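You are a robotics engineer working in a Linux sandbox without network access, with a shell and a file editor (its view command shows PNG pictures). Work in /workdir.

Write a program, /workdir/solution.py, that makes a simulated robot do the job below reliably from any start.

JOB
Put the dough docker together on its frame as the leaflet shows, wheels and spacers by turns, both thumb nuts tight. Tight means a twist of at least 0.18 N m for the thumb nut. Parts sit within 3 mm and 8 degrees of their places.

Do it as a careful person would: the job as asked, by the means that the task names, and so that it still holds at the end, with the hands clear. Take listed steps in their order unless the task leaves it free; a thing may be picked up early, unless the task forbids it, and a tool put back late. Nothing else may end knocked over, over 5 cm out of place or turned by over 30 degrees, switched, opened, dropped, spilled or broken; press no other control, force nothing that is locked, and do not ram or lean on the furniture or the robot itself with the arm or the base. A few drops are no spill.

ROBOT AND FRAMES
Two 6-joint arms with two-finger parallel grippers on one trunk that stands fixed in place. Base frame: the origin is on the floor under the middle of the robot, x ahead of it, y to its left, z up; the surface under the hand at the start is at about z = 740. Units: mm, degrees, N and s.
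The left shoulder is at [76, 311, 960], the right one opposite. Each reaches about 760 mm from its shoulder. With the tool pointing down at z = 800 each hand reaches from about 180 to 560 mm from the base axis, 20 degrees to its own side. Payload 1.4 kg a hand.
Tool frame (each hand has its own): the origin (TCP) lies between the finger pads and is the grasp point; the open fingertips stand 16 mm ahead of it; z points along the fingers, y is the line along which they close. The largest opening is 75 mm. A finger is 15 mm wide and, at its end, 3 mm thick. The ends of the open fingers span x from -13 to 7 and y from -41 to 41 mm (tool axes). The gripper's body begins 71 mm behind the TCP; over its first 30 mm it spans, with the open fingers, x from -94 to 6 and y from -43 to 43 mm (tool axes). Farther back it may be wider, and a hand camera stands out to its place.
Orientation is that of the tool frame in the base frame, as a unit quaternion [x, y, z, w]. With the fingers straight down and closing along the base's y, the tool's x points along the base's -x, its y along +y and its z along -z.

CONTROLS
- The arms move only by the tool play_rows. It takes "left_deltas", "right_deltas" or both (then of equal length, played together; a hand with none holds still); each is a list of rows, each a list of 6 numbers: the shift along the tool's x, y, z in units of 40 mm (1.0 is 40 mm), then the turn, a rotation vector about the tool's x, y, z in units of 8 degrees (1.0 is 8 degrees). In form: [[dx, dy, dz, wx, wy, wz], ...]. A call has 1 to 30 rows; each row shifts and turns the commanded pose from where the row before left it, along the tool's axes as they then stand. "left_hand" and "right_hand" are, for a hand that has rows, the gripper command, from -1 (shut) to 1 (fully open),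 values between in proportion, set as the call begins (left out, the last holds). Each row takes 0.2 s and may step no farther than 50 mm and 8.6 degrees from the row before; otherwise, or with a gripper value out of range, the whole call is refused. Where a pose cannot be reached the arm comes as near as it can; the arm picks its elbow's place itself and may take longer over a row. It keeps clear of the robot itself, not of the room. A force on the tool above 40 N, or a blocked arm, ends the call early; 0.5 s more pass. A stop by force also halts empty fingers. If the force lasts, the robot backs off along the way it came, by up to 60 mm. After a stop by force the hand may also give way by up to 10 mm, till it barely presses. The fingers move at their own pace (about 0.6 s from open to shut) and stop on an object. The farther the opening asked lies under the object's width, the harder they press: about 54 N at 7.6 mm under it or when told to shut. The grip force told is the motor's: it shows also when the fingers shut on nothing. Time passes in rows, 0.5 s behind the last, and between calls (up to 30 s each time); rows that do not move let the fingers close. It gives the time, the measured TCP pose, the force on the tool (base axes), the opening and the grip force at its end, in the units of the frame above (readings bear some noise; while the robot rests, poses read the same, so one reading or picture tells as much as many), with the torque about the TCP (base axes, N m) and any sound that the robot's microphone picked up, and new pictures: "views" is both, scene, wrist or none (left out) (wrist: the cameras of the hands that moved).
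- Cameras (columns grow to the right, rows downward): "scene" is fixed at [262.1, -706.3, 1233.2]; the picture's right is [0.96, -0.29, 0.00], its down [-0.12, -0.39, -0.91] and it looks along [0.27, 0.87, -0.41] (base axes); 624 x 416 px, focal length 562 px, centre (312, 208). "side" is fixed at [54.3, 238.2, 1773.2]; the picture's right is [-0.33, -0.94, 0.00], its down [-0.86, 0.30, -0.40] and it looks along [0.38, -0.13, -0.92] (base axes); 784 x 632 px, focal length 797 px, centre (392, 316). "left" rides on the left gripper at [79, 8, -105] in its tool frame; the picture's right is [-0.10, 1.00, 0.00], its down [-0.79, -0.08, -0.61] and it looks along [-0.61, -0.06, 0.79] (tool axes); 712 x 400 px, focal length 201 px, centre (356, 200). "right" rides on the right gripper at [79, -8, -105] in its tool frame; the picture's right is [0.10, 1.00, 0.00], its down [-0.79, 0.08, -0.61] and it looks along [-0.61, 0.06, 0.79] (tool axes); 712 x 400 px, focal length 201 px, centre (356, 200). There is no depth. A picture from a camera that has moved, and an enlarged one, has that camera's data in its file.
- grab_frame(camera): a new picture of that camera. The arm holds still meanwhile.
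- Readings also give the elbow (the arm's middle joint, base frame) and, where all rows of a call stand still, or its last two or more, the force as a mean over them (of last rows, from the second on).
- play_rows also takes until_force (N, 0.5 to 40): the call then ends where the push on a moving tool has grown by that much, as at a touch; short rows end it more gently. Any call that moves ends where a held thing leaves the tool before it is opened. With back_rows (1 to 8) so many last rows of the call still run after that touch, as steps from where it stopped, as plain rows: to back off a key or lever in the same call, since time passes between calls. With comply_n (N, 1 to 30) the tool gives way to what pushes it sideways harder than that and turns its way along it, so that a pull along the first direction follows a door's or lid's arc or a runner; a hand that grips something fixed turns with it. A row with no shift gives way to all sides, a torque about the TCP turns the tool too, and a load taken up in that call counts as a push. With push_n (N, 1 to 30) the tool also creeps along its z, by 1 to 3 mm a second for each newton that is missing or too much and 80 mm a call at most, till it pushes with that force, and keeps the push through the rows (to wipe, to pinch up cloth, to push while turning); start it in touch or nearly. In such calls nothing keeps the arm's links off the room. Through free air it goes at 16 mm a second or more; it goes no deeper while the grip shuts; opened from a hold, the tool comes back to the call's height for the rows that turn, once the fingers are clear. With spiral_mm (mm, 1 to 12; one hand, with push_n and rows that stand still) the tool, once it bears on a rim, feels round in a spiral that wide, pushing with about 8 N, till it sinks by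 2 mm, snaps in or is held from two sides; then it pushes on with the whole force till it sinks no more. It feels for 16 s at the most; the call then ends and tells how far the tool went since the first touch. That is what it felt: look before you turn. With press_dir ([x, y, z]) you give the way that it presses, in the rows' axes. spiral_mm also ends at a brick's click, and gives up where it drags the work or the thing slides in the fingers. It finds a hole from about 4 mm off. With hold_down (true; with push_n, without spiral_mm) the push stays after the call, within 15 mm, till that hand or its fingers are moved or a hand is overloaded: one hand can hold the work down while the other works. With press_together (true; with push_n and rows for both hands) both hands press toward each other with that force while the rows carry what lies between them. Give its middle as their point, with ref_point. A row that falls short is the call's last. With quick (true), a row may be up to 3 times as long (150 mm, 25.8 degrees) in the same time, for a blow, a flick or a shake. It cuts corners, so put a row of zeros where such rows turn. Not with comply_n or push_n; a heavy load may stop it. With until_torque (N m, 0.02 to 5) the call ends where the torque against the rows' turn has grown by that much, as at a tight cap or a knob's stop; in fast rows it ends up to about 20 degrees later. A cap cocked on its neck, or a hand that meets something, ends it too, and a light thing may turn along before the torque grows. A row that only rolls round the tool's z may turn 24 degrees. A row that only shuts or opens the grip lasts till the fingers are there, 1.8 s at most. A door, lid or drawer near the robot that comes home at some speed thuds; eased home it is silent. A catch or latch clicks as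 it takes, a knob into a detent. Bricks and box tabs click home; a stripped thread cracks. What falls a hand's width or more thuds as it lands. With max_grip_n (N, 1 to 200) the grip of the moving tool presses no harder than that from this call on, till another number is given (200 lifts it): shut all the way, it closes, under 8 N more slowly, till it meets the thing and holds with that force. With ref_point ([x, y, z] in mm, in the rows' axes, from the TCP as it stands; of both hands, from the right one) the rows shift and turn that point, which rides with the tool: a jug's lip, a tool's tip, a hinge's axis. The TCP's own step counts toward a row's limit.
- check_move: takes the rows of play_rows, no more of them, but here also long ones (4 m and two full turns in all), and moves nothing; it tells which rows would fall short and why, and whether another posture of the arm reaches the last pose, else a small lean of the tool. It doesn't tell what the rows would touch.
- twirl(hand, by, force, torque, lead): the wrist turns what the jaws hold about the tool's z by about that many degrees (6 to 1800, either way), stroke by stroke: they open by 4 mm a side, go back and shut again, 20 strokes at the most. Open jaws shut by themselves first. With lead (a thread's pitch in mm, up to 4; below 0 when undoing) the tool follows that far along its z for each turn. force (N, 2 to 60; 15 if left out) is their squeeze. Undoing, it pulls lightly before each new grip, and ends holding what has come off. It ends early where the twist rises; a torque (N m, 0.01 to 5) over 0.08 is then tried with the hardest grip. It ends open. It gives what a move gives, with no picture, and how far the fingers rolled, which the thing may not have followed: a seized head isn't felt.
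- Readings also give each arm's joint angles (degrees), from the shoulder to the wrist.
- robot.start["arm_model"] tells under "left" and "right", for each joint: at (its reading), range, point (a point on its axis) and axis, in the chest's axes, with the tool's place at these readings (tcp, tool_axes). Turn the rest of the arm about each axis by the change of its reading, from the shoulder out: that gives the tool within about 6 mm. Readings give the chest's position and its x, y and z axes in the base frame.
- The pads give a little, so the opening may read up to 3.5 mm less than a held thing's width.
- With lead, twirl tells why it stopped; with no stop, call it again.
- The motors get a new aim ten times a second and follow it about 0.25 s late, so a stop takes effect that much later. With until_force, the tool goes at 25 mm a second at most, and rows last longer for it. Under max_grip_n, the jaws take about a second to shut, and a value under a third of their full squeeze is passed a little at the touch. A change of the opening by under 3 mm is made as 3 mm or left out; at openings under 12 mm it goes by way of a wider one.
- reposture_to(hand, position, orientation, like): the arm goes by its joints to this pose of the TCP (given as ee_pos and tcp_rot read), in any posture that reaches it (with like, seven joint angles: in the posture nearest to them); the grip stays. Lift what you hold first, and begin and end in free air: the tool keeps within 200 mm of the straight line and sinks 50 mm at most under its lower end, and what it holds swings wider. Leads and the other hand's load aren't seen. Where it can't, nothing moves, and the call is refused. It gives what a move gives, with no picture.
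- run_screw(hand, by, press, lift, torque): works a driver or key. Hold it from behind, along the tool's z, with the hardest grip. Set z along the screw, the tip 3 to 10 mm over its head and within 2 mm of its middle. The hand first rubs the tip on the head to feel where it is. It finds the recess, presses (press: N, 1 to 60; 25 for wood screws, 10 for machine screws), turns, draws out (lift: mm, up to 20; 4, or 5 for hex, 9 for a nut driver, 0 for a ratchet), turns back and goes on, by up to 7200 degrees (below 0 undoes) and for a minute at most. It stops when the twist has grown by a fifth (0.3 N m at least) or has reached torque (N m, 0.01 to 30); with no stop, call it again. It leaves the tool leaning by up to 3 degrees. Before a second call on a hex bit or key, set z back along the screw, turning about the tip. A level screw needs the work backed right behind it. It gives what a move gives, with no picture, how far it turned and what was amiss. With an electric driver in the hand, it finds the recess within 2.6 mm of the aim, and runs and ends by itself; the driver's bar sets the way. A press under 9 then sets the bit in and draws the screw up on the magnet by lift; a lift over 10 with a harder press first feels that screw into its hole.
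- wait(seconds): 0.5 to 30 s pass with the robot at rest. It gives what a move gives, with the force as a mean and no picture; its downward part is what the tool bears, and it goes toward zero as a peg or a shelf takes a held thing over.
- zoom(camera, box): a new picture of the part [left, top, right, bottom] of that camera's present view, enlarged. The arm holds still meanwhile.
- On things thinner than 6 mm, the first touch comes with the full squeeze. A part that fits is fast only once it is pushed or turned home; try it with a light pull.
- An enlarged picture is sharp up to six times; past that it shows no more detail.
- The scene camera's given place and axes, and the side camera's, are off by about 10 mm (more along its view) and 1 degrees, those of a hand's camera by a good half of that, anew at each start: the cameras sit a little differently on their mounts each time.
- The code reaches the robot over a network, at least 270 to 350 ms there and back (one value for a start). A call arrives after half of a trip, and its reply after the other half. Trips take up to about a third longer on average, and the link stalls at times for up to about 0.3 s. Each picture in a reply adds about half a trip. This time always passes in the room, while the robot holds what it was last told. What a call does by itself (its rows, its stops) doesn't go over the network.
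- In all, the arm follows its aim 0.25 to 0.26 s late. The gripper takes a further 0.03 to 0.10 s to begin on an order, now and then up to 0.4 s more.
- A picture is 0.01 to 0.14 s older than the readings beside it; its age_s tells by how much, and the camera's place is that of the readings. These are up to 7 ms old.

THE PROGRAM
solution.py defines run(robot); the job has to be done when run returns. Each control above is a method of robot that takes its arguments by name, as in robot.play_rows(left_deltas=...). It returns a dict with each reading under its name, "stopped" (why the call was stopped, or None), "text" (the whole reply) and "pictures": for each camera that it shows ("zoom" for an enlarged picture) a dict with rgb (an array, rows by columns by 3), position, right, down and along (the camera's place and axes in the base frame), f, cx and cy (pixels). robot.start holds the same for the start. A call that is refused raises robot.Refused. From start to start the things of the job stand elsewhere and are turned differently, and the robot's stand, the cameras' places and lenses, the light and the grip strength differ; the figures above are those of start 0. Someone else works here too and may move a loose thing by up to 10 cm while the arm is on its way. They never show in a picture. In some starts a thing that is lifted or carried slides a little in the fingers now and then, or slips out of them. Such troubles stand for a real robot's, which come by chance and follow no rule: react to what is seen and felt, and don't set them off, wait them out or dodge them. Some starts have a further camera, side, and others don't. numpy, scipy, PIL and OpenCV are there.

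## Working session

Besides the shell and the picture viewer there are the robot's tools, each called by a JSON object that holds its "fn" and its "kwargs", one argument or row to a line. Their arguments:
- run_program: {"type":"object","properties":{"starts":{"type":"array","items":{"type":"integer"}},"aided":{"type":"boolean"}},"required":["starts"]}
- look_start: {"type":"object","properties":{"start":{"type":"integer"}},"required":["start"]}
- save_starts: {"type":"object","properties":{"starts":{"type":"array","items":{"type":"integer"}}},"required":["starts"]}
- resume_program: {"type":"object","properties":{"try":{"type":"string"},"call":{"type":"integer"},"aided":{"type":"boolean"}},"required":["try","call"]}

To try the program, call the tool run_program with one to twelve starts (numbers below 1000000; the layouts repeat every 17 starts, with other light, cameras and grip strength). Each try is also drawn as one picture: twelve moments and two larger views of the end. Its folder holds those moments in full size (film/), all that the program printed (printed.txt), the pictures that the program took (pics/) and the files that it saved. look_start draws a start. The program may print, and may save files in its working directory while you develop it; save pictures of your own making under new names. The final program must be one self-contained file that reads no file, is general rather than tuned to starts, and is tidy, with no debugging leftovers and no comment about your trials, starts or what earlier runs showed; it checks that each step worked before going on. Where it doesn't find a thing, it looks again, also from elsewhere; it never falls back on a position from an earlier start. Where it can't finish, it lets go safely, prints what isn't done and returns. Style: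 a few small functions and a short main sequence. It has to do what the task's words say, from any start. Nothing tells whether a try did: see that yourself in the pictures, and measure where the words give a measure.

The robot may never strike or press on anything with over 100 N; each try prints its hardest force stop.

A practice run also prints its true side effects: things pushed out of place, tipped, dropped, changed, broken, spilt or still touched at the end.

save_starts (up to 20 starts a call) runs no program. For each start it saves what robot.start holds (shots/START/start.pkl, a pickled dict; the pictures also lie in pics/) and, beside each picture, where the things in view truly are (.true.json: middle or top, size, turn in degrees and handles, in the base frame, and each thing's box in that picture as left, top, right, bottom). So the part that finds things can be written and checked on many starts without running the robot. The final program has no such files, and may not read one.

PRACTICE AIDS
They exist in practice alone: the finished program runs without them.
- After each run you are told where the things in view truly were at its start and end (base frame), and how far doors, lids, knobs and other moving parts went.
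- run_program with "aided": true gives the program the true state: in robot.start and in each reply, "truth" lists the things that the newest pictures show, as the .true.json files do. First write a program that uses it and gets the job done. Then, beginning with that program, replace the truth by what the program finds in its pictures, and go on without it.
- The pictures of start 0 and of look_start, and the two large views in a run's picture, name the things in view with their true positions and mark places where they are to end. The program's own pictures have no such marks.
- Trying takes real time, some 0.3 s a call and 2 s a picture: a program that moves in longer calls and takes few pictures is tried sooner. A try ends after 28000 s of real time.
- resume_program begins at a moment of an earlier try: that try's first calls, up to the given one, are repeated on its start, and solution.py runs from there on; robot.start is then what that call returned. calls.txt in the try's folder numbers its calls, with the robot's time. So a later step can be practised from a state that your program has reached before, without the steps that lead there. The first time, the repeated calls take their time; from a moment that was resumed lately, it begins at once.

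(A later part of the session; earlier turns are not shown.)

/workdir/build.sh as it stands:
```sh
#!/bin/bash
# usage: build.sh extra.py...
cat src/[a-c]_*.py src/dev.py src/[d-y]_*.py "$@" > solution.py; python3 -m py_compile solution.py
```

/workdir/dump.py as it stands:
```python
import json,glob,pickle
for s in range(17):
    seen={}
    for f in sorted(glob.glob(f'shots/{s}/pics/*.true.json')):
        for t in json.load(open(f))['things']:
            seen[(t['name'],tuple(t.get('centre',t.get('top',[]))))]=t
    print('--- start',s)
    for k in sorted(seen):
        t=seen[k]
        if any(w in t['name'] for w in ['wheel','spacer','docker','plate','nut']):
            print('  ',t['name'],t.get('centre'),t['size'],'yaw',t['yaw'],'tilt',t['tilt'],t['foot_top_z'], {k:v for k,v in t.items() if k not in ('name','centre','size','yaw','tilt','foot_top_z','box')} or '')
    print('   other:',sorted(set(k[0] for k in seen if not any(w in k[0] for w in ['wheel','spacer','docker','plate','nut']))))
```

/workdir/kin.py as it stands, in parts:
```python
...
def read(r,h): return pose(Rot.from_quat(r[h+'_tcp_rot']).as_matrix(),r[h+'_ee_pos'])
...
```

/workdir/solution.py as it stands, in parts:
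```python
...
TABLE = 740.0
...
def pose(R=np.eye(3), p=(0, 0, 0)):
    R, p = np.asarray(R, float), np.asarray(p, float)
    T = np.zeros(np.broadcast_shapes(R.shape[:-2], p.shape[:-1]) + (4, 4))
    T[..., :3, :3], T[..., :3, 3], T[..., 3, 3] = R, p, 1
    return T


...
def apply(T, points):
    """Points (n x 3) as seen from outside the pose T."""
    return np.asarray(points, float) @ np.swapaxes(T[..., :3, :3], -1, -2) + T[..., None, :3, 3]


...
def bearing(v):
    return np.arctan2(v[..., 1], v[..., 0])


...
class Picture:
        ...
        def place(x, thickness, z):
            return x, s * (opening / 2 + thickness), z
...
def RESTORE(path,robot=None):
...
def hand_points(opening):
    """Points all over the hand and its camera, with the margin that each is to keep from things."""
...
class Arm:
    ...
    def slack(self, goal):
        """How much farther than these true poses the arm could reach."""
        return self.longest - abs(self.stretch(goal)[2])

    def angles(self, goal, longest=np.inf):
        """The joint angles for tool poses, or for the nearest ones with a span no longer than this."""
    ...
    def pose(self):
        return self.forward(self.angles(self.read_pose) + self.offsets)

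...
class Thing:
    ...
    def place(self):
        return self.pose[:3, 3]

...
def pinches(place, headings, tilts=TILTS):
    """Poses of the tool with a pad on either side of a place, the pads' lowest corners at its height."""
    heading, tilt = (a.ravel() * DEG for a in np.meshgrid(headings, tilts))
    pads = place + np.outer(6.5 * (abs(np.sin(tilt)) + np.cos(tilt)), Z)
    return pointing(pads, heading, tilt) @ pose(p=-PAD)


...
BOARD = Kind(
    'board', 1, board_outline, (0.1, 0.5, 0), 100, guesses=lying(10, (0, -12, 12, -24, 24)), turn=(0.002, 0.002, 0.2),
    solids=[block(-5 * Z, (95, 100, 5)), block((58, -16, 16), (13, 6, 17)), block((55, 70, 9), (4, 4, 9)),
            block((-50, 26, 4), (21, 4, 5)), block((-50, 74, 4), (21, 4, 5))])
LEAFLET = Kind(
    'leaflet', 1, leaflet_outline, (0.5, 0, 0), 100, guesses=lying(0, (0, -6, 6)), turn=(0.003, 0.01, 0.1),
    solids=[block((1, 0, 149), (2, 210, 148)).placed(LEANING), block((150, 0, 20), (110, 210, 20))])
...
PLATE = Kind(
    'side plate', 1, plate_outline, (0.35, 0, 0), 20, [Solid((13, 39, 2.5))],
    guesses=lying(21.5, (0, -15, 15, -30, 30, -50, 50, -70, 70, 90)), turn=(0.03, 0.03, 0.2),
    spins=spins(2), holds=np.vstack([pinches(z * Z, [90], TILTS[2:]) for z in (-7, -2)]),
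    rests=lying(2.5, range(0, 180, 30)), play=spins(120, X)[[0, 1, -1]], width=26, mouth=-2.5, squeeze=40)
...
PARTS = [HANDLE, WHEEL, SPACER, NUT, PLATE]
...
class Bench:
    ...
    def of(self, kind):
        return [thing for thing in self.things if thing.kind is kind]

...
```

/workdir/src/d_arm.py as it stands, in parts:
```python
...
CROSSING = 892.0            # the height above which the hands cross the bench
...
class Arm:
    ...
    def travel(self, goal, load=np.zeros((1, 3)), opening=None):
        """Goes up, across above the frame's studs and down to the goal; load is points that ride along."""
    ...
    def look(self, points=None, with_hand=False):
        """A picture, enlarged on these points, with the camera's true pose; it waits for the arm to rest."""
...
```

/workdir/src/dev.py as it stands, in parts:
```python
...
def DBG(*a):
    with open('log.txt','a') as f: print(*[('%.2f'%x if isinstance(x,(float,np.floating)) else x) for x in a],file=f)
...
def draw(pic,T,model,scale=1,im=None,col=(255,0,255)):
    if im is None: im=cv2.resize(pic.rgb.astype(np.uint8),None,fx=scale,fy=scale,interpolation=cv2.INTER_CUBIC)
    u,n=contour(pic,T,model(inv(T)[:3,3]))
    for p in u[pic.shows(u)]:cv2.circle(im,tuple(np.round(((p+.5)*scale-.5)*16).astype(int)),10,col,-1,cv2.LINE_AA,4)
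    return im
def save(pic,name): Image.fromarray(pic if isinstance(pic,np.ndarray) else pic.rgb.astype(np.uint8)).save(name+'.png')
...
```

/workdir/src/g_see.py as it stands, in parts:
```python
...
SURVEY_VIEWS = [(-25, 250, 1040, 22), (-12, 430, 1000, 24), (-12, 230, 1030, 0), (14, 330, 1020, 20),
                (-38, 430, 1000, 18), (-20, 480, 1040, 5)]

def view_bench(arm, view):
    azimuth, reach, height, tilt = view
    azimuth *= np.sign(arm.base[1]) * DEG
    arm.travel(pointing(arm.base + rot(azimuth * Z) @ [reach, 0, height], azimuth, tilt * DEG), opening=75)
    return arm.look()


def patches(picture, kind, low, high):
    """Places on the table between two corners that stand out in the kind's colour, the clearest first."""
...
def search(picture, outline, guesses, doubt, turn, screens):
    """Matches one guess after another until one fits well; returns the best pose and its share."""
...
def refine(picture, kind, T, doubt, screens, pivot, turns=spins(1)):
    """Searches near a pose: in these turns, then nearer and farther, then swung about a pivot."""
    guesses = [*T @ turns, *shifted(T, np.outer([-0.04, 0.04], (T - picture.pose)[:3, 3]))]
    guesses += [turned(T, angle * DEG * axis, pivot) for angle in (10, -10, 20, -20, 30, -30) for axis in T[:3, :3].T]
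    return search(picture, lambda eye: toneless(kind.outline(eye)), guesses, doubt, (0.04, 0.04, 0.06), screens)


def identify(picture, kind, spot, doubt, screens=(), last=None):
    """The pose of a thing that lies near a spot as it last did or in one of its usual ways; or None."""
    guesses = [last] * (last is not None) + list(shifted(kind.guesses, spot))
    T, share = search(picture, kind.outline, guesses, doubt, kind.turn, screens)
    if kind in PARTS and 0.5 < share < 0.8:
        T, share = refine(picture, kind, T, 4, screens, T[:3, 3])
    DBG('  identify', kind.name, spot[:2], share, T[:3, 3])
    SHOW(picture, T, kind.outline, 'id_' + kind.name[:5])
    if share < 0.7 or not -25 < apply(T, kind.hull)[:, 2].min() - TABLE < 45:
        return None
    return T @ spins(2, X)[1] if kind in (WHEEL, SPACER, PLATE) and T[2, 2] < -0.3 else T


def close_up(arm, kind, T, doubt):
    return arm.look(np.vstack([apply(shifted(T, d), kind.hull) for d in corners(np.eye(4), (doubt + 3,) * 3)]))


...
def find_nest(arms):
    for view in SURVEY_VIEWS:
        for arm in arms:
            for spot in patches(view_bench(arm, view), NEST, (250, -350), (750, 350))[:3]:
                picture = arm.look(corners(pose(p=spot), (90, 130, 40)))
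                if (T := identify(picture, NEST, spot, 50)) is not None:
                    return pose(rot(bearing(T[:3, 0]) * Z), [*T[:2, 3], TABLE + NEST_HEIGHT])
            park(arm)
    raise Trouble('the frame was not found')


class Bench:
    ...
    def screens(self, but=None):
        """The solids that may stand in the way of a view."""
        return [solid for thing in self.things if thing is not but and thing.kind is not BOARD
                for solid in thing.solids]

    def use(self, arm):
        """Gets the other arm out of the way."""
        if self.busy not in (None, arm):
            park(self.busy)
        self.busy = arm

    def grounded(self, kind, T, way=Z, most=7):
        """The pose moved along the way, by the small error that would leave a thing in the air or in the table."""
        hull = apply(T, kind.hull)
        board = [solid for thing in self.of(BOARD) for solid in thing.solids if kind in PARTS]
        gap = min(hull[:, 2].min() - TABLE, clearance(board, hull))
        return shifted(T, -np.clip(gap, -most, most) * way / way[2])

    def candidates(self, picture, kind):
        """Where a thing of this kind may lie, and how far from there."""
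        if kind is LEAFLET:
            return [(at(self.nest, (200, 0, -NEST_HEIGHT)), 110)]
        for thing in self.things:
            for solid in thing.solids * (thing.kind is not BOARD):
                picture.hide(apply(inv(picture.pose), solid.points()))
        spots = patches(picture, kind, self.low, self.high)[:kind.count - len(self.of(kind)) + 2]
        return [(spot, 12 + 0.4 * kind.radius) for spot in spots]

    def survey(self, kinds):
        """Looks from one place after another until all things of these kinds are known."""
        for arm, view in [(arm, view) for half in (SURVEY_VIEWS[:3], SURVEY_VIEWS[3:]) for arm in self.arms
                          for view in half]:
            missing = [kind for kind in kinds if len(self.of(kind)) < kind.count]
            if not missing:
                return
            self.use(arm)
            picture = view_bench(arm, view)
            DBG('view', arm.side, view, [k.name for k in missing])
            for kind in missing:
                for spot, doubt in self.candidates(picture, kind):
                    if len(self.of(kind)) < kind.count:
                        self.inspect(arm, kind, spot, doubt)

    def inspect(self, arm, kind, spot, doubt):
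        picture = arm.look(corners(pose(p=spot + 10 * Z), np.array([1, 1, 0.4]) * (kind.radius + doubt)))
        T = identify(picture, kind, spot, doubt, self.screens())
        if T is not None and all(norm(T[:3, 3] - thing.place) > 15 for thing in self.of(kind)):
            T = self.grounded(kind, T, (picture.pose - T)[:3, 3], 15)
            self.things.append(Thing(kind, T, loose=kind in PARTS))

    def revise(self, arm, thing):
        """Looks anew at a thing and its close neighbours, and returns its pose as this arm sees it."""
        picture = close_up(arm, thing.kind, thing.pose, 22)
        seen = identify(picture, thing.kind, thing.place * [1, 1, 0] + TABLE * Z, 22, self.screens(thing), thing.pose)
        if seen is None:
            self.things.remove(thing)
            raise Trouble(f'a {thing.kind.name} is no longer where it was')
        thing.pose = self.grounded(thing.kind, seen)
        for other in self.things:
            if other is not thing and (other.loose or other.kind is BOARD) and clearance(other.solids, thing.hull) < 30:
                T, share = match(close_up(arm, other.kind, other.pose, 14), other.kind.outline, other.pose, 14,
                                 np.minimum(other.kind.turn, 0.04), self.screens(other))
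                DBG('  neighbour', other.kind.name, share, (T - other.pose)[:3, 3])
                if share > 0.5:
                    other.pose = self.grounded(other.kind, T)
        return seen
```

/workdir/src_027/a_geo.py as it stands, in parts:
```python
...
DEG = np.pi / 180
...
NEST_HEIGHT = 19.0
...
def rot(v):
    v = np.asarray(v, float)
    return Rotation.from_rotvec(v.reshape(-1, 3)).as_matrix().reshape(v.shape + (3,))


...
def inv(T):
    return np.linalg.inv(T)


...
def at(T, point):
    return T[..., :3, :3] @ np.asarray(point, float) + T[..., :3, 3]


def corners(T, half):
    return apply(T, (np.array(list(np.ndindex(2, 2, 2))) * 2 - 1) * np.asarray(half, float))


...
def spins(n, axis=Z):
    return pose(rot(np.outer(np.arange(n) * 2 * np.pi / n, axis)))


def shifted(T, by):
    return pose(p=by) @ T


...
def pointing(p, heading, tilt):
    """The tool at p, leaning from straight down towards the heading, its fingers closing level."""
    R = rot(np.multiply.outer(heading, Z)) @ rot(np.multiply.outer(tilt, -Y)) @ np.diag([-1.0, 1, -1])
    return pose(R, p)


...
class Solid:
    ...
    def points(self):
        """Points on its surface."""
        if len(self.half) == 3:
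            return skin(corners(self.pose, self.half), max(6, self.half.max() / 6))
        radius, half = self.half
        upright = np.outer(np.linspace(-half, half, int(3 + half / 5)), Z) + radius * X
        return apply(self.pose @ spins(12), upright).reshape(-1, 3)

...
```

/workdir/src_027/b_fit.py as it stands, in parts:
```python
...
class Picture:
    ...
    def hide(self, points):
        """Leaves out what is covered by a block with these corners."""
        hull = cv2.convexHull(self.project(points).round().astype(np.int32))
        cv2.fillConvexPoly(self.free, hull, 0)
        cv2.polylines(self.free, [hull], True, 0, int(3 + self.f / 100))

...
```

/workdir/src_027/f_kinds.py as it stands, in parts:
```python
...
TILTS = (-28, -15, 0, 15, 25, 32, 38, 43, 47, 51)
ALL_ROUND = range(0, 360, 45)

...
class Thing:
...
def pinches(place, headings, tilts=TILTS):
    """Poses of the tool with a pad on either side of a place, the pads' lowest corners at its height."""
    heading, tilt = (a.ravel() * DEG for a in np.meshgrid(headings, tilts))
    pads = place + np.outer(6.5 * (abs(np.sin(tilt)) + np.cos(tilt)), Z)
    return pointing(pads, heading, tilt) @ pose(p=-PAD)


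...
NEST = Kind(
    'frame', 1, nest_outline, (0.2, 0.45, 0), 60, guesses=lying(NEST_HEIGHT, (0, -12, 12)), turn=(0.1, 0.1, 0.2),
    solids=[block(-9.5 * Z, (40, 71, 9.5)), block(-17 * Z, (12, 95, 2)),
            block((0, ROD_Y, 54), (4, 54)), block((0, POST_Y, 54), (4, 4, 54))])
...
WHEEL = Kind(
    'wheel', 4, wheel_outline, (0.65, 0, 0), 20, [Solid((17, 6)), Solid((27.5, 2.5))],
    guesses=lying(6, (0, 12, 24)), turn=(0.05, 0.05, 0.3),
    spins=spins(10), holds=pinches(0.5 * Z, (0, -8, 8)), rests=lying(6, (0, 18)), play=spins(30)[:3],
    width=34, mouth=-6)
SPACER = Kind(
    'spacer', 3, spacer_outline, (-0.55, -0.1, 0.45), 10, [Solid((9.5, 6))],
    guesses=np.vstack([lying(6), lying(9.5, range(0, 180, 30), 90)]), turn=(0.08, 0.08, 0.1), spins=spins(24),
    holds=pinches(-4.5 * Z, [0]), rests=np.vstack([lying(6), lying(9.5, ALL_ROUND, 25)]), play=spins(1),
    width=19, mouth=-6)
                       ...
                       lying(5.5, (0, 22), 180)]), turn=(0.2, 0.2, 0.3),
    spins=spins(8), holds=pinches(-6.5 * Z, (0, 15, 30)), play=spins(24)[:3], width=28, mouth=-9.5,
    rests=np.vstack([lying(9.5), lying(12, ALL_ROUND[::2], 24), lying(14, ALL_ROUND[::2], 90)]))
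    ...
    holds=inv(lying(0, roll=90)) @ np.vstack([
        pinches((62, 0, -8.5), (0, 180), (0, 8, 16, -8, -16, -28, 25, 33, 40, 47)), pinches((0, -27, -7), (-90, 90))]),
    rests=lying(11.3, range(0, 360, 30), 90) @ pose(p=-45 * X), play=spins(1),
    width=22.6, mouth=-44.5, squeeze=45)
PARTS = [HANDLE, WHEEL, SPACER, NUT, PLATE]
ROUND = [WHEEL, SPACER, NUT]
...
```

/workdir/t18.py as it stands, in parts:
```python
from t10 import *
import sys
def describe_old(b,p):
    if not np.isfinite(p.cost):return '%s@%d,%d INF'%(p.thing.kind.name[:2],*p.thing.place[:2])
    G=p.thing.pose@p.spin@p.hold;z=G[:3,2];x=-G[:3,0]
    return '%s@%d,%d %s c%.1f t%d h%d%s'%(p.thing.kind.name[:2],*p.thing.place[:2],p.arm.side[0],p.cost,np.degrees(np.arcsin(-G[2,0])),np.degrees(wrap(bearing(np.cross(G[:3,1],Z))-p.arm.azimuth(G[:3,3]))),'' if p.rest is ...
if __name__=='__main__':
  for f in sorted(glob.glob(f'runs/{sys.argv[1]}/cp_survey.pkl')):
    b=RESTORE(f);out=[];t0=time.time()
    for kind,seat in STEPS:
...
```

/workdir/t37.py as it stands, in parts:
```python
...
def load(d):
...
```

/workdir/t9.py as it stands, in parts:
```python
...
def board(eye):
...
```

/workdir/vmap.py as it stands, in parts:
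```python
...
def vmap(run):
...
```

```bash
cd /workdir; cat > t38.py <<'EOF'
import t37
from t37 import *
ims=[]
def SHOW(p,T,o,n):ims.append(draw(p,inv(p.pose)@T,o)[::-1,::-1])
t37.SHOW=SHOW
for run,v in (('019_start5','v021'),('027_start3','v026'),('027_start6','v015'),('019_start6','v122'),('012_start15','v005'),('027_start7','v033')):
    d=next(d for d in D if d['run']==run and d['v'].startswith(v));b,p,kind,spot,doubt,screens=load(d)
    identify(p,kind,spot,doubt,screens);print(LAST,d['true']['centre'],d['true']['yaw'])
Image.fromarray(np.vstack([np.hstack(ims[i:i+2]) for i in(0,2,4)])).save('a.png')
EOF
python3 t38.py
```

```text
['  identify', 'side plate', array([501.  , 317.17]), np.float64(0.4146341463414634), array([505.73, 320.8 , 757.25])] [508.0, 317.0, 761.0] -99.0
['  identify', 'side plate', array([504.  , 283.55]), np.float64(0.7470588235294118), array([497.48, 294.95, 725.77])] [501.0, 283.0, 761.0] -99.0
['  identify', 'side plate', array([468.  , 235.79]), np.float64(0.6845637583892618), array([481.09, 237.05, 764.17])] [464.0, 263.0, 761.0] -90.0
['  identify', 'side plate', array([480.32, 247.51]), np.float64(0.7096774193548387), array([473.  , 268.46, 749.04])] [464.0, 263.0, 761.0] -90.0
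['  identify', 'handle', array([624.  ,   0.76]), np.float64(0.7989949748743719), array([651.59, -11.98, 729.01])] [634.0, -46.0, 760.0] -85.0
['  identify', 'spacer', array([364.04, 143.54]), np.float64(0.5448275862068965), array([373.83, 154.17, 772.79])] [354.0, 138.0, 746.0] -153.0
```

View /workdir/a.png

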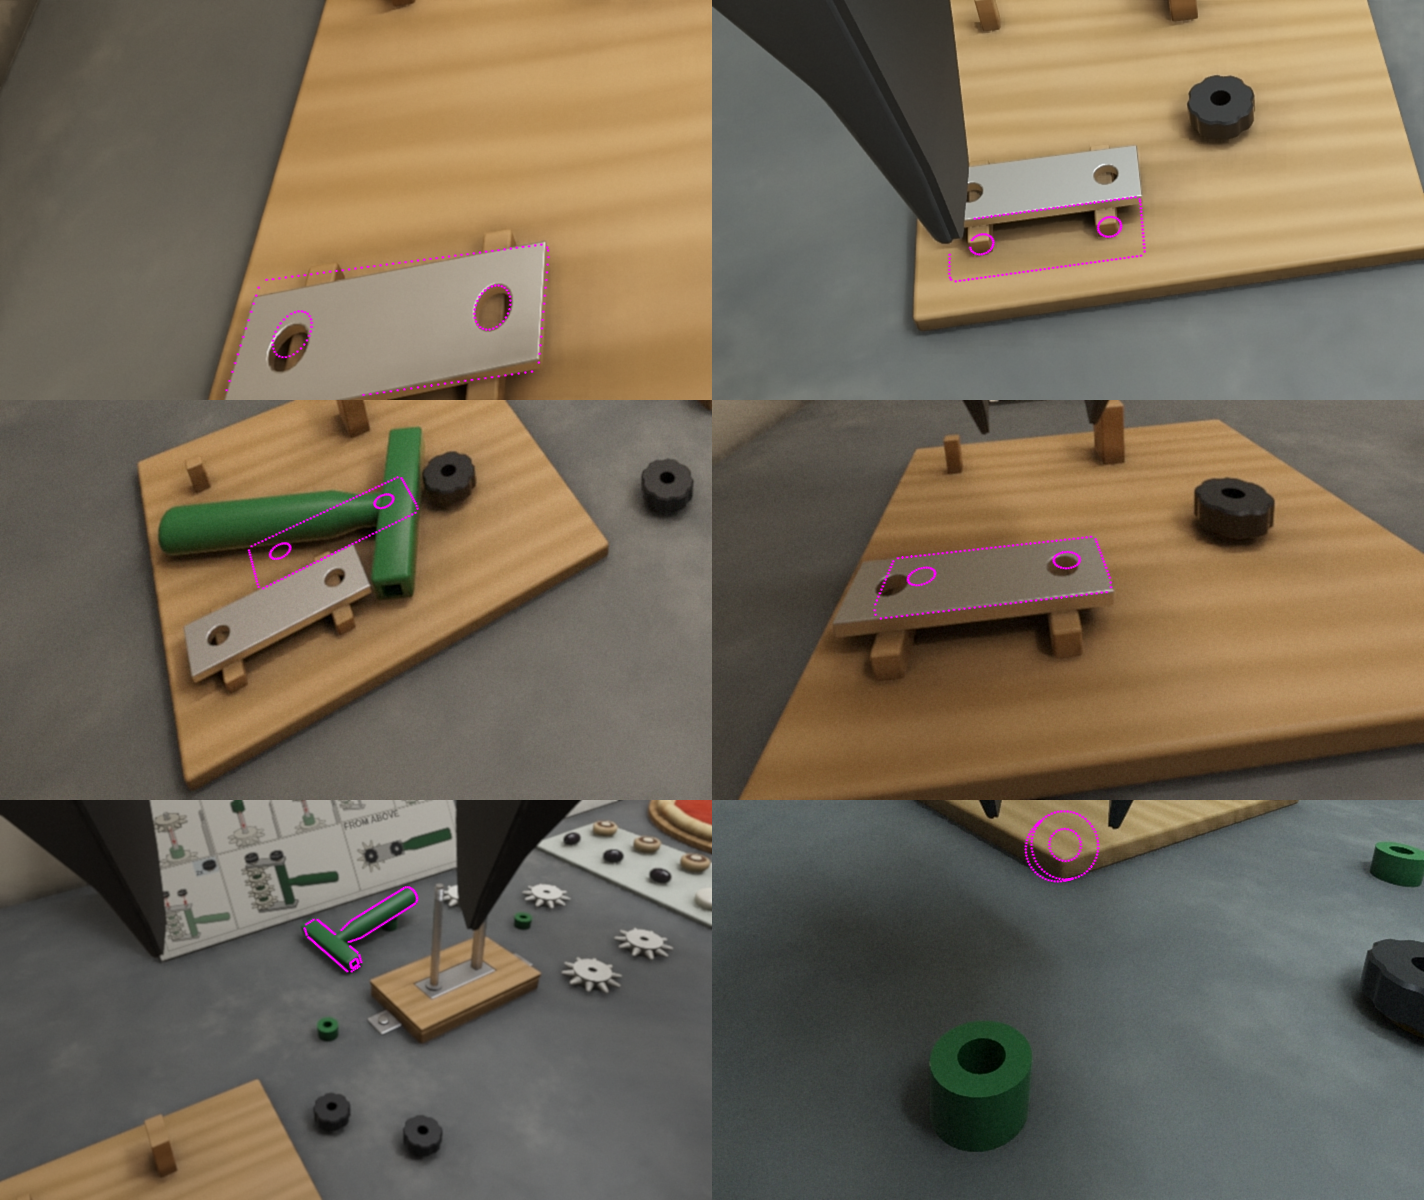

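```bash
cd /workdir; cat > t39.py <<'EOF'
exec(open('solution.py').read())
import glob
for f in sorted(glob.glob('runs/0[12][2379]_*/cp_survey.pkl')):
    if f[5:8] not in('012','013','019','027'):continue
    b=RESTORE(f)
    if b.of(BOARD) and b.of(PLATE):
        T=inv(b.of(BOARD)[0].pose)@b.of(PLATE)[0].pose;print(f[5:17],T[:3,3].round(),round(np.degrees(bearing(T[:3,0]))),round(np.degrees(bearing(b.of(BOARD)[0].pose[:3,0]))),{k.name[:2]:k.count-len(b.of(k)) for k in PARTS+[LEAFLET] if len(b.of(k))<k.count})
    else:print(f,'missing')
EOF
python3 t39.py
```

```text
012_start0/c [-49.  50.  12.] 0 0 {}
012_start1/c [-50.  50.  12.] 0 -12 {}
012_start10/ [-55.  42.  11.] 10 -7 {}
012_start12/ [-49.  50.  12.] 0 -10 {}
012_start13/ [-49.  50.  12.] 0 3 {}
012_start14/ [-49.  50.  12.] 0 -2 {}
012_start15/ [-49.  50.  12.] 0 -4 {'sp': 1}
012_start16/ [-49.  50.  12.] 0 3 {}
012_start9/c [-49.  50.  12.] 0 3 {}
013_start11/ [-49.  50.  12.] 0 2 {}
013_start2/c [-48.  50.  11.] 0 -5 {}
013_start3/c [-52.  51.  12.] 0 -8 {}
013_start7/c [-49.  50.  12.] 0 1 {}
019_start14/ [-49.  50.  12.] 0 -2 {}
019_start5/c [-48.  53.  12.] 0 -9 {}
019_start6/c [-15.  15.  12.] -25 1 {}
019_start8/c [-49.  50.  12.] 0 -2 {}
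027_start1/c [-49.  50.  12.] 0 -12 {}
027_start12/ [-50.  52.  12.] 0 -10 {}
027_start14/ [-49.  50.  12.] 0 -2 {}
027_start2/c [-48.  50.  11.] 0 -5 {}
027_start3/c [-51.  51.  11.] 0 -8 {}
027_start4/c [-49.  50.  12.] 0 -5 {}
027_start6/c [-52.  46.  12.] 0 1 {}
027_start7/c [-49.  50.  12.] 0 1 {}
027_start8/c [-49.  50.  12.] 0 -2 {}
```

```bash
cd /workdir; python3 dump.py | awk '/start 9$/,/start 10/' ; python3 dump.py | awk '/start 12$/,/start 14/'; cat > t40.py <<'EOF'
exec(open('solution.py').read())
b=RESTORE('runs/012_start9/cp_survey.pkl')
for t in b.things:print(t.kind.name,t.place.round(),[round(norm((t.place-a.base)[:2])) for a in b.arms])
arm=b.arms[1];pts,mg=hand_points(28)
for tilt in(43,47,51,55,60):
  for z in(-4.5,-2,0):
    rr=np.arange(640,760,2.);T=np.array([pinches(arm.base+[r,0,746+z],[0],[tilt])[0] for r in rr]);s=arm.slack(T)
    print(tilt,z,'rmax slack0',rr[s>0].max(),'slack-3',rr[s>-3].max(),'ground',round((apply(T[0],pts)[:,2]-TABLE-mg).min(),1),'joints',np.degrees(arm.angles(T[s>0][-1])).round())
print(np.degrees(arm.limits),abs(arm.links),arm.longest)
EOF
python3 t40.py
```

```text
--- start 9
   docker handle [689.0, 10.0, 751.0] [128.0, 23.0, 89.0] yaw 92.0 tilt 87 [738.0, 765.0] 
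   dough docker frame [557.0, -10.0, 810.0] [78.0, 26.0, 112.0] yaw -90.0 tilt 0 [754.0, 866.0] 
   side plate [524.0, 307.0, 761.0] [78.0, 26.0, 5.0] yaw -87.0 tilt 0 [759.0, 764.0] 
   spacer ring [589.0, 441.0, 746.0] [19.0, 18.0, 12.0] yaw 177.0 tilt 0 [740.0, 752.0] 
   spacer ring [685.0, 111.0, 746.0] [19.0, 18.0, 12.0] yaw -82.0 tilt 0 [740.0, 752.0] 
   spacer ring [765.0, 206.0, 746.0] [19.0, 18.0, 12.0] yaw -82.0 tilt 0 [740.0, 752.0] 
   spiked wheel [340.0, -190.0, 746.0] [55.0, 53.0, 12.0] yaw 133.0 tilt 0 [740.0, 752.0] 
   spiked wheel [414.0, -96.0, 746.0] [55.0, 53.0, 12.0] yaw 27.0 tilt 0 [740.0, 752.0] 
   spiked wheel [536.0, -155.0, 746.0] [55.0, 53.0, 12.0] yaw 96.0 tilt 0 [740.0, 752.0] 
   spiked wheel [551.0, -236.0, 746.0] [55.0, 53.0, 12.0] yaw -62.0 tilt 0 [740.0, 752.0] 
   thumb nut [475.0, 204.0, 753.0] [28.0, 27.0, 15.0] yaw -128.0 tilt 56 [733.0, 773.0] 
   thumb nut [568.0, 224.0, 757.0] [28.0, 27.0, 15.0] yaw -113.0 tilt 0 [750.0, 765.0] 
   other: ['black olive', 'mozzarella slice', 'parts board']
--- start 10
--- start 12
   docker handle [350.0, 179.0, 751.0] [128.0, 23.0, 89.0] yaw -43.0 tilt 87 [738.0, 765.0] 
   dough docker frame [507.0, 40.0, 810.0] [78.0, 26.0, 112.0] yaw -90.0 tilt 0 [754.0, 866.0] 
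   side plate [523.0, 363.0, 761.0] [78.0, 26.0, 5.0] yaw -99.0 tilt 0 [759.0, 764.0] 
   spacer ring [444.0, 74.0, 746.0] [19.0, 18.0, 12.0] yaw 67.0 tilt 0 [740.0, 752.0] 
   spacer ring [477.0, -96.0, 746.0] [19.0, 18.0, 12.0] yaw 42.0 tilt 0 [740.0, 752.0] 
   spacer ring [606.0, 52.0, 746.0] [19.0, 18.0, 12.0] yaw 109.0 tilt 0 [740.0, 752.0] 
   spiked wheel [357.0, -35.0, 746.0] [55.0, 53.0, 12.0] yaw -158.0 tilt 0 [740.0, 752.0] 
   spiked wheel [401.0, -159.0, 746.0] [55.0, 53.0, 12.0] yaw -111.0 tilt 0 [740.0, 752.0] 
   spiked wheel [618.0, -62.0, 746.0] [55.0, 53.0, 12.0] yaw 175.0 tilt 0 [740.0, 752.0] 
   spiked wheel [740.0, -158.0, 746.0] [55.0, 53.0, 12.0] yaw 101.0 tilt 0 [740.0, 752.0] 
   thumb nut [395.0, 343.0, 747.0] [28.0, 27.0, 15.0] yaw 18.0 tilt 0 [740.0, 755.0] 
   thumb nut [577.0, 218.0, 757.0] [28.0, 27.0, 15.0] yaw 150.0 tilt 0 [750.0, 765.0] 
   other: ['black olive', 'mozzarella slice', 'mushroom cap']
--- start 13
   docker handle [647.0, 93.0, 755.0] [128.0, 23.0, 89.0] yaw 57.0 tilt 79 [731.0, 778.0] 
   dough docker frame [507.0, -60.0, 810.0] [78.0, 26.0, 112.0] yaw -90.0 tilt 0 [754.0, 866.0] 
   side plate [479.0, 274.0, 761.0] [78.0, 26.0, 5.0] yaw -89.0 tilt 0 [759.0, 764.0] 
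   spacer ring [435.0, -28.0, 746.0] [19.0, 18.0, 12.0] yaw 176.0 tilt 0 [740.0, 752.0] 
   spacer ring [523.0, 383.0, 746.0] [19.0, 18.0, 12.0] yaw -99.0 tilt 0 [740.0, 752.0] 
   spacer ring [634.0, 28.0, 746.0] [19.0, 18.0, 12.0] yaw -44.0 tilt 0 [740.0, 752.0] 
   spiked wheel [402.0, -178.0, 746.0] [55.0, 53.0, 12.0] yaw -32.0 tilt 0 [740.0, 752.0] 
   spiked wheel [531.0, -294.0, 746.0] [55.0, 53.0, 12.0] yaw 91.0 tilt 0 [740.0, 752.0] 
   spiked wheel [568.0, -199.0, 746.0] [55.0, 53.0, 12.0] yaw 14.0 tilt 0 [740.0, 752.0] 
   spiked wheel [605.0, -85.0, 746.0] [55.0, 53.0, 12.0] yaw -175.0 tilt 0 [740.0, 752.0] 
   thumb nut [413.0, 67.0, 747.0] [28.0, 27.0, 15.0] yaw -131.0 tilt 0 [740.0, 755.0] 
   thumb nut [535.0, 146.0, 757.0] [28.0, 27.0, 15.0] yaw -92.0 tilt 0 [750.0, 765.0] 
   other: ['black olive', 'mozzarella slice', 'parts board']
--- start 14
frame [548. -12. 759.] [579, 567]
leaflet [732. -52. 741.] [759, 717]
board [566. 257. 750.] [508, 753]
handle [675. -43. 755.] [704, 666]
wheel [ 329. -191.  746.] [560, 290]
wheel [404. -97. 746.] [525, 399]
wheel [ 524. -155.  746.] [650, 486]
wheel [ 539. -236.  746.] [719, 483]
spacer [751. 203. 746.] [698, 855]
spacer [672. 109. 746.] [642, 736]
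spacer [580. 438. 746.] [538, 903]
thumb nut [462. 204. 751.] [413, 644]
thumb nut [558. 222. 760.] [504, 721]
side plate [515. 305. 762.] [455, 757]
43 -4.5 rmax slack0 668.0 slack-3 670.0 ground 4.6 joints [-0. 82. 31. 25. 90. -0.]
43 -2 rmax slack0 668.0 slack-3 670.0 ground 7.1 joints [-0. 81. 31. 25. 90. -0.]
43 0 rmax slack0 668.0 slack-3 670.0 ground 9.1 joints [-0. 81. 31. 25. 90. -0.]
47 -4.5 rmax slack0 682.0 slack-3 684.0 ground 4.7 joints [-0. 83. 31. 19. 90. -0.]
47 -2 rmax slack0 682.0 slack-3 684.0 ground 7.2 joints [-0. 82. 31. 19. 90. -0.]
47 0 rmax slack0 682.0 slack-3 684.0 ground 9.2 joints [-0. 82. 31. 20. 90. -0.]
51 -4.5 rmax slack0 696.0 slack-3 698.0 ground -2.2 joints [-0. 84. 30. 15. 90. -0.]
51 -2 rmax slack0 696.0 slack-3 698.0 ground 0.3 joints [-0. 84. 30. 15. 90. -0.]
51 0 rmax slack0 696.0 slack-3 698.0 ground 2.3 joints [-0. 84. 30. 15. 90. -0.]
55 -4.5 rmax slack0 708.0 slack-3 710.0 ground -11.8 joints [-0. 86. 30.  9. 90. -0.]
55 -2 rmax slack0 708.0 slack-3 710.0 ground -9.3 joints [-0. 85. 30.  9. 90. -0.]
55 0 rmax slack0 708.0 slack-3 710.0 ground -7.3 joints [-0. 85. 31.  9. 90. -0.]
60 -4.5 rmax slack0 720.0 slack-3 724.0 ground -23.6 joints [-0. 87. 32.  1. 90. -0.]
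60 -2 rmax slack0 720.0 slack-3 724.0 ground -21.1 joints [-0. 86. 33.  1. 90. -0.]
60 0 rmax slack0 722.0 slack-3 724.0 ground -19.1 joints [-0. 87. 30.  3. 90. -0.]
[[-148.  -88.    2.  -88.    2. -118.]
 [ 173.  118.  175.   88.  178.  118.]] [264.01 252.2   74.02] 511.10500688608636
```

```bash
cd /workdir; cat > ed.py <<'EOF'
def sub(f,a,b):
    f='src/'+f+'.py';s=open(f).read();assert s.count(a)==1,(f,s.count(a),a);open(f,'w').write(s.replace(a,b))
def cut(f,a,b,new):
    f='src/'+f+'.py';s=open(f).read();i=s.index(a);j=s.index(b,i+1) if b else len(s);open(f,'w').write(s[:i]+new+s[j:])
EOF
python3 - <<'EOF'
from ed import *
cut('g_see','def identify(','def close_up','''def identify(picture, kind, spot, doubt, least, screens=(), last=None):
    """The pose of a thing that lies near a spot as it last did or in one of its usual ways.

    None if less than the least share of its outline is found.
    """
    guesses = [last] * (last is not None) + list(shifted(kind.guesses, spot))
    T, share = search(picture, kind.outline, guesses, doubt, kind.turn, screens)
    if kind in PARTS and 0.5 < share < 0.8:
        T, share = refine(picture, kind, T, 4, screens, T[:3, 3])
    DBG('  identify', kind.name, spot[:2], share, T[:3, 3])
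    SHOW(picture, T, kind.outline, 'id_' + kind.name[:5])
    if share < least or abs(apply(T, kind.hull)[:, 2].min() - TABLE - 10) > 30 + doubt / 3:
        return None
    return T @ spins(2, X)[1] if kind in (WHEEL, SPACER, PLATE) and T[2, 2] < -0.3 else T


''')
sub('g_see','identify(picture, NEST, spot, 50)','identify(picture, NEST, spot, 50, 0.75)')
cut('g_see','    def candidates(','    def revise(','''    def candidates(self, picture, kind):
        """Where a thing of this kind may lie, how far from there, and in what pose most likely."""
        if kind is LEAFLET:
            return [(at(self.nest, (200, 0, -NEST_HEIGHT)), 110, None)]
        for thing in self.things:
            for solid in thing.solids * (thing.kind is not BOARD):
                picture.hide(apply(inv(picture.pose), solid.points()))
        spots = patches(picture, kind, self.low, self.high)[:kind.count - len(self.of(kind)) + 2]
        racks = [board.pose @ RACK for board in self.of(BOARD) if kind is PLATE]
        return [(below(T), 15, T) for T in racks] + [(spot, 12 + 0.4 * kind.radius, None) for spot in spots]

    def survey(self, kinds):
        """Looks from one place after another until all things of these kinds are known; at first it is choosy."""
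        rounds = [(SURVEY_VIEWS[:3], 0.8), (SURVEY_VIEWS[3:], 0.7)]
        for arm, view, least in [(arm, view, least) for views, least in rounds for arm in self.arms for view in views]:
            missing = [kind for kind in kinds if len(self.of(kind)) < kind.count]
            if not missing:
                return
            self.use(arm)
            picture = view_bench(arm, view)
            DBG('view', arm.side, view, [k.name for k in missing])
            for kind in missing:
                for spot, doubt, likely in self.candidates(picture, kind):
                    if len(self.of(kind)) < kind.count:
                        self.inspect(arm, kind, spot, doubt, least, likely)

    def inspect(self, arm, kind, spot, doubt, least, likely):
        picture = arm.look(corners(pose(p=spot + 10 * Z), np.array([1, 1, 0.4]) * (kind.radius + doubt)))
        T = identify(picture, kind, spot, doubt, least, self.screens(), likely)
        if T is not None:
            T = self.grounded(kind, T, (picture.pose - T)[:3, 3], 40)
            if all(norm(T[:3, 3] - thing.place) > 17 for thing in self.of(kind) if thing.loose):
                self.things.append(Thing(kind, T, loose=kind in PARTS))

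    def examine(self, thing):
        """Takes the nearer camera close to a thing and looks anew."""
        arm = min(self.arms, key=lambda arm: norm(thing.place - arm.base))
        azimuth, reach = arm.azimuth(thing.place), norm((thing.place - arm.base)[:2])
        self.use(arm)
        spot = arm.base + rot(azimuth * Z) @ [max(reach - 140, 200), 0, CROSSING + 30]
        arm.travel(pointing(spot, azimuth, np.interp(reach, [300, 700], [0, 30]) * DEG), opening=75)
        self.revise(arm, thing)

''')
sub('g_see',"identify(picture, thing.kind, thing.place * [1, 1, 0] + TABLE * Z, 22, self.screens(thing), thing.pose)","identify(picture, thing.kind, below(thing.pose), 22, 0.66, self.screens(thing), thing.pose)")
sub('g_see',"def view_bench(","""def below(T):
    return np.r_[T[:2, 3], TABLE]


def view_bench(""")
sub('f_kinds',"PARTS = [","RACK = pose(p=(-49, 50, 12))        # where the board's two ribs bear the side plate\nPARTS = [")
sub('f_kinds',"6.5 * (abs(np.sin(tilt)) + np.cos(tilt))","6.5 * (abs(np.sin(tilt)) + abs(np.cos(tilt)))")
sub('f_kinds',"ALL_ROUND =","ODD_TILTS = (60, 75, 90, 135, -50, -70, -90, -135)      # for parts that do not lie flat\nALL_ROUND =")
sub('f_kinds',"spins=spins(24),\n    holds=pinches(-4.5 * Z, [0]), rests","\n    spins=np.vstack([spins(24), spins(24) @ spins(2, X)[1]]),\n    holds=pinches(-4.5 * Z, [0], TILTS + ODD_TILTS[:3]), rests")
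sub('f_kinds',"holds=pinches(-6.5 * Z, (0, 15, 30)),","holds=np.vstack([pinches(-6.5 * Z, (0, 15, 30)), pinches(-7.5 * Z, (0, 22), ODD_TILTS)]),\n   ")
sub('f_kinds',"pinches((0, -27, -7), (-90, 90))]),","pinches((0, -27, -7), (-90, 90))]),")
EOF
./build.sh; (python3 t18.py '012_start[014]' > o1.txt;python3 t18.py '012_start1[0-6]' >> o1.txt) & (python3 t18.py '012_start9' > o2.txt; python3 t18.py '01[39]_start*' >> o2.txt); wait; cat o1.txt o2.txt
```

```text
012_start0 wh@289,-38 l c1.3 t38 h-48 | sp@572,472 l c2.0 t38 h-4 | wh@416,-136 l c1.3 t37 h1 | sp@385,84 l c2.0 t38 h-45 | wh@590,-168 r c2.0 t42 h-8 | sp@384,413 l c2.2 t37 h-65 | wh@593,-62 r c1.8 t43 h8 | ha@653,284 l c6.4 t46 h37 ->301,-17 y29 T89 | ha@301,-17 l c2.3 t-8 h74 | si@480,376 l c2.3 t37 h80 | th@335,154 l c2.0 t37 h-66 | th@495,165 l c4.8 t-29 h103 35s
012_start1 wh@553,-250 r c1.4 t37 h-15 | sp@426,-4 r c2.1 t37 h-37 | wh@374,-152 l c1.4 t37 h7 | sp@298,-46 r c2.1 t38 h58 | wh@468,-253 r c1.5 t37 h-32 | sp@617,257 l c2.5 t37 h41 | wh@619,-2 l c1.8 t42 h1 | ha@538,382 l c7.1 t13 h65 ->378,-79 y-149 T89 | ha@378,-79 l c2.8 t25 h-93 | si@386,314 l c2.9 t42 h76 | th@428,254 l c2.1 t37 h-60 | th@313,237 l c7.6 t-5 h9 ->340,-102 y180 T89 | th@340,-102 r c3.4 t-38 h53 100s
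012_start10 wh@379,-120 l c1.4 t37 h14 | sp@287,210 r c2.2 t38 h12 | wh@581,-235 r c1.5 t37 h16 | sp@576,359 l c2.2 t37 h2 | wh@468,-247 r c1.5 t37 h-44 | sp@616,45 l c2.9 t37 h32 | wh@638,-86 r c1.7 t37 h-3 | ha@563,57 l c6.7 t45 h-4 ->321,-14 y29 T89 | ha@321,-14 l c2.2 t16 h72 | si@517,265 l c3.5 t42 h-83 | th@353,186 r c2.0 t41 h18 | th@541,175 l c2.3 t42 h-4 30s
012_start12 wh@349,-39 l c1.3 t37 h27 | sp@438,68 l c2.0 t38 h-35 | wh@390,-163 l c1.3 t37 h6 | sp@468,-101 l c2.1 t38 h1 | wh@609,-66 r c2.0 t42 h6 | sp@599,44 l c2.6 t43 h-44 | wh@726,-166 r c3.8 t50 h8 | ha@309,210 l c2.0 t-11 h-19 | si@522,355 l c2.3 t37 h73 | th@573,209 l c1.9 t37 h8 | th@394,338 l c2.0 t37 h-64 17s
012_start13 wh@535,-281 r c1.5 t38 h-26 | sp@437,-20 r c2.1 t38 h-39 | wh@570,-191 r c1.5 t37 h-4 | sp@517,393 l c2.2 t38 h33 | wh@406,-170 r c1.5 t37 h-60 | sp@629,35 INF | wh@606,-72 r c1.5 t37 h27 | ha@617,58 l c6.6 t43 h-7 ->261,49 y-30 T89 | ha@261,49 l c2.2 t16 h17 | si@474,283 l c3.1 t43 h-86 | th@413,73 r c2.0 t37 h-12 | th@533,155 l c2.3 t42 h1 30s
012_start14 wh@588,-267 r c1.5 t37 h5 | sp@333,123 r c2.1 t37 h18 | wh@470,-174 r c1.5 t37 h-37 | sp@594,-190 r c2.2 t37 h-6 | wh@419,-267 r c1.5 t37 h-57 | sp@417,24 r c2.5 t38 h-39 | wh@616,-103 r c1.4 t37 h2 | ha@444,65 r c6.2 t43 h-50 ->315,93 y0 T89 | ha@315,93 l c2.3 t16 h33 | si@509,304 l c2.8 t43 h88 | th@558,269 l c2.0 t37 h0 | th@310,285 l c2.4 t37 h-70 26s
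012_start15 wh@572,-261 r c1.4 t38 h-10 | sp@548,-198 r c2.1 t39 h-29 | wh@445,-182 r c1.5 t37 h-47 | sp@521,69 l c2.2 t39 h4 | wh@450,-267 r c1.5 t38 h-50 | missing | wh@631,-181 r c1.4 t37 h-6 | ha@623,5 l c7.2 t30 h32 ->362,-8 y-120 T89 | ha@362,-8 l c2.4 t24 h-67 | si@368,304 l c3.6 t43 h86 | th@388,68 r c1.9 t38 h19 | th@441,112 r c1.9 t38 h-1 22s
012_start16 wh@384,-132 l c1.4 t37 h4 | sp@583,189 l c2.2 t38 h-3 | wh@526,-215 r c1.5 t37 h26 | sp@598,336 l c2.2 t38 h6 | wh@332,-234 r c1.6 t37 h-66 | sp@573,12 INF | wh@621,-117 r c1.5 t37 h-6 | ha@598,-12 l c8.1 t-29 h119 ->261,-16 y29 T89 | ha@261,-16 l c2.3 t16 h78 | si@385,235 l c3.0 t43 h-77 | th@360,-61 r c2.0 t37 h-55 | th@502,48 r c2.6 t32 h-17 26s
012_start9 wh@403,-97 l c1.5 t38 h-4 | sp@579,438 l c2.3 t38 h0 | wh@329,-190 l c1.5 t38 h5 | sp@672,108 l c2.6 t44 h12 | wh@523,-154 r c1.9 t43 h-29 | sp@751,203 INF | wh@538,-236 r c1.7 t43 h-26 | ha@674,-43 INF | si@514,305 l c4.5 t46 h-88 | th@557,221 l c2.1 t37 h0 | th@461,203 l c3.2 t43 h-49 18s
013_start11 wh@503,-132 l c1.7 t42 h3 | sp@425,-20 l c2.2 t38 h-19 | wh@554,-239 r c1.9 t42 h-15 | sp@449,42 l c2.2 t38 h-26 | wh@615,-142 r c1.9 t42 h-6 | sp@687,184 l c2.8 t42 h10 | wh@364,-251 r c1.8 t42 h-59 | ha@562,421 l c3.2 t17 h-106 | si@487,304 l c4.2 t46 h-89 | th@376,-6 l c2.1 t37 h37 | th@492,180 l c2.3 t42 h2 18s
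013_start2 wh@378,-116 l c1.4 t37 h7 | sp@511,-261 r c2.1 t37 h-35 | wh@593,-299 r c1.5 t37 h13 | sp@399,-184 r c2.1 t37 h56 | wh@431,-290 r c1.5 t37 h-41 | sp@601,20 l c2.6 t42 h-2 | wh@631,-158 r c1.4 t37 h4 | ha@386,58 l c6.3 t40 h37 ->301,-38 y-30 T89 | ha@301,-38 l c2.4 t25 h21 | si@511,290 l c3.3 t43 h86 | th@556,215 l c2.1 t37 h0 | th@347,300 l c2.5 t43 h67 28s
013_start3 wh@335,-157 l c1.4 t37 h4 | sp@420,24 r c2.1 t37 h33 | wh@537,-196 r c1.5 t37 h22 | sp@617,-163 r c2.2 t37 h1 | wh@598,-276 r c1.5 t37 h-11 | sp@641,-206 r c2.4 t37 h5 | wh@415,-160 r c1.4 t38 h59 | ha@613,62 l c6.3 t45 h0 ->321,-15 y29 T89 | ha@321,-15 l c2.2 t16 h72 | si@494,292 l c3.1 t44 h84 | th@517,212 l c2.1 t37 h-24 | th@363,248 l c2.4 t43 h67 28s
013_start7 wh@378,-118 l c1.5 t37 h1 | sp@416,24 r c2.2 t37 h33 | wh@461,-236 r c1.6 t37 h41 | sp@363,143 r c2.2 t38 h4 | wh@361,-286 r c1.6 t37 h-67 | sp@518,110 l c2.4 t38 h-22 | wh@624,-164 r c1.5 t37 h-4 | ha@524,319 l c2.5 t24 h11 | si@438,330 l c3.7 t46 h86 | th@423,73 r c2.0 t37 h-10 | th@623,-50 r c2.6 t45 h46 16s
019_start14 wh@587,-266 r c1.5 t37 h5 | sp@333,123 r c2.1 t37 h18 | wh@470,-174 r c1.5 t37 h-37 | sp@594,-189 r c2.1 t37 h3 | wh@419,-266 r c1.5 t37 h-58 | sp@417,25 r c2.3 t38 h-42 | wh@615,-103 r c1.4 t37 h2 | ha@444,65 r c6.2 t44 h-50 ->315,93 y0 T89 | ha@315,93 l c2.3 t16 h33 | si@509,304 l c2.8 t43 h88 | th@558,269 l c2.0 t37 h0 | th@311,284 l c2.4 t37 h-70 27s
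019_start5 wh@353,-45 l c1.4 t37 h33 | sp@350,137 r c2.1 t37 h3 | wh@559,-198 r c1.4 t38 h9 | sp@494,-220 r c2.1 t37 h35 | wh@647,-282 r c1.6 t37 h14 | sp@642,-142 r c2.4 t36 h0 | wh@312,-221 r c1.4 t38 h64 | ha@500,143 l c6.5 t46 h66 ->295,0 y0 T89 | ha@295,0 l c2.5 t25 h45 | si@502,319 l c2.9 t43 h79 | th@531,88 l c2.1 t36 h-4 | th@586,30 l c2.3 t45 h-1 27s
019_start6 wh@404,-132 l c1.4 t37 h6 | sp@414,-60 r c2.1 t38 h-49 | wh@523,-260 r c1.5 t38 h-31 | sp@568,6 l c3.4 t43 h-60 | wh@326,-261 r c1.6 t37 h-59 | sp@672,-40 r c3.9 t46 h22 | wh@632,-115 r c1.5 t37 h8 | ha@480,203 l c13.5 t-7 h71 ->300,132 y-90 T89 | ha@300,132 l c2.3 t16 h-46 | si@489,235 l c4.1 t43 h75 | th@427,74 r c2.0 t37 h-11 | th@484,174 l c2.3 t42 h-49 28s
019_start8 wh@534,-275 r c1.4 t37 h16 | sp@412,57 r c2.1 t37 h14 | wh@352,-84 l c1.4 t37 h21 | sp@437,-92 r c2.1 t37 h46 | wh@412,-212 r c1.5 t37 h65 | sp@636,239 l c2.5 t38 h6 | wh@603,-25 l c2.0 t42 h-25 | ha@414,152 l c6.5 t10 h-75 ->362,30 y-120 T89 | ha@362,30 l c2.5 t24 h-70 | si@365,279 l c4.0 t42 h92 | th@379,196 r c2.1 t38 h9 | th@412,247 l c2.4 t42 h-53 30s
```

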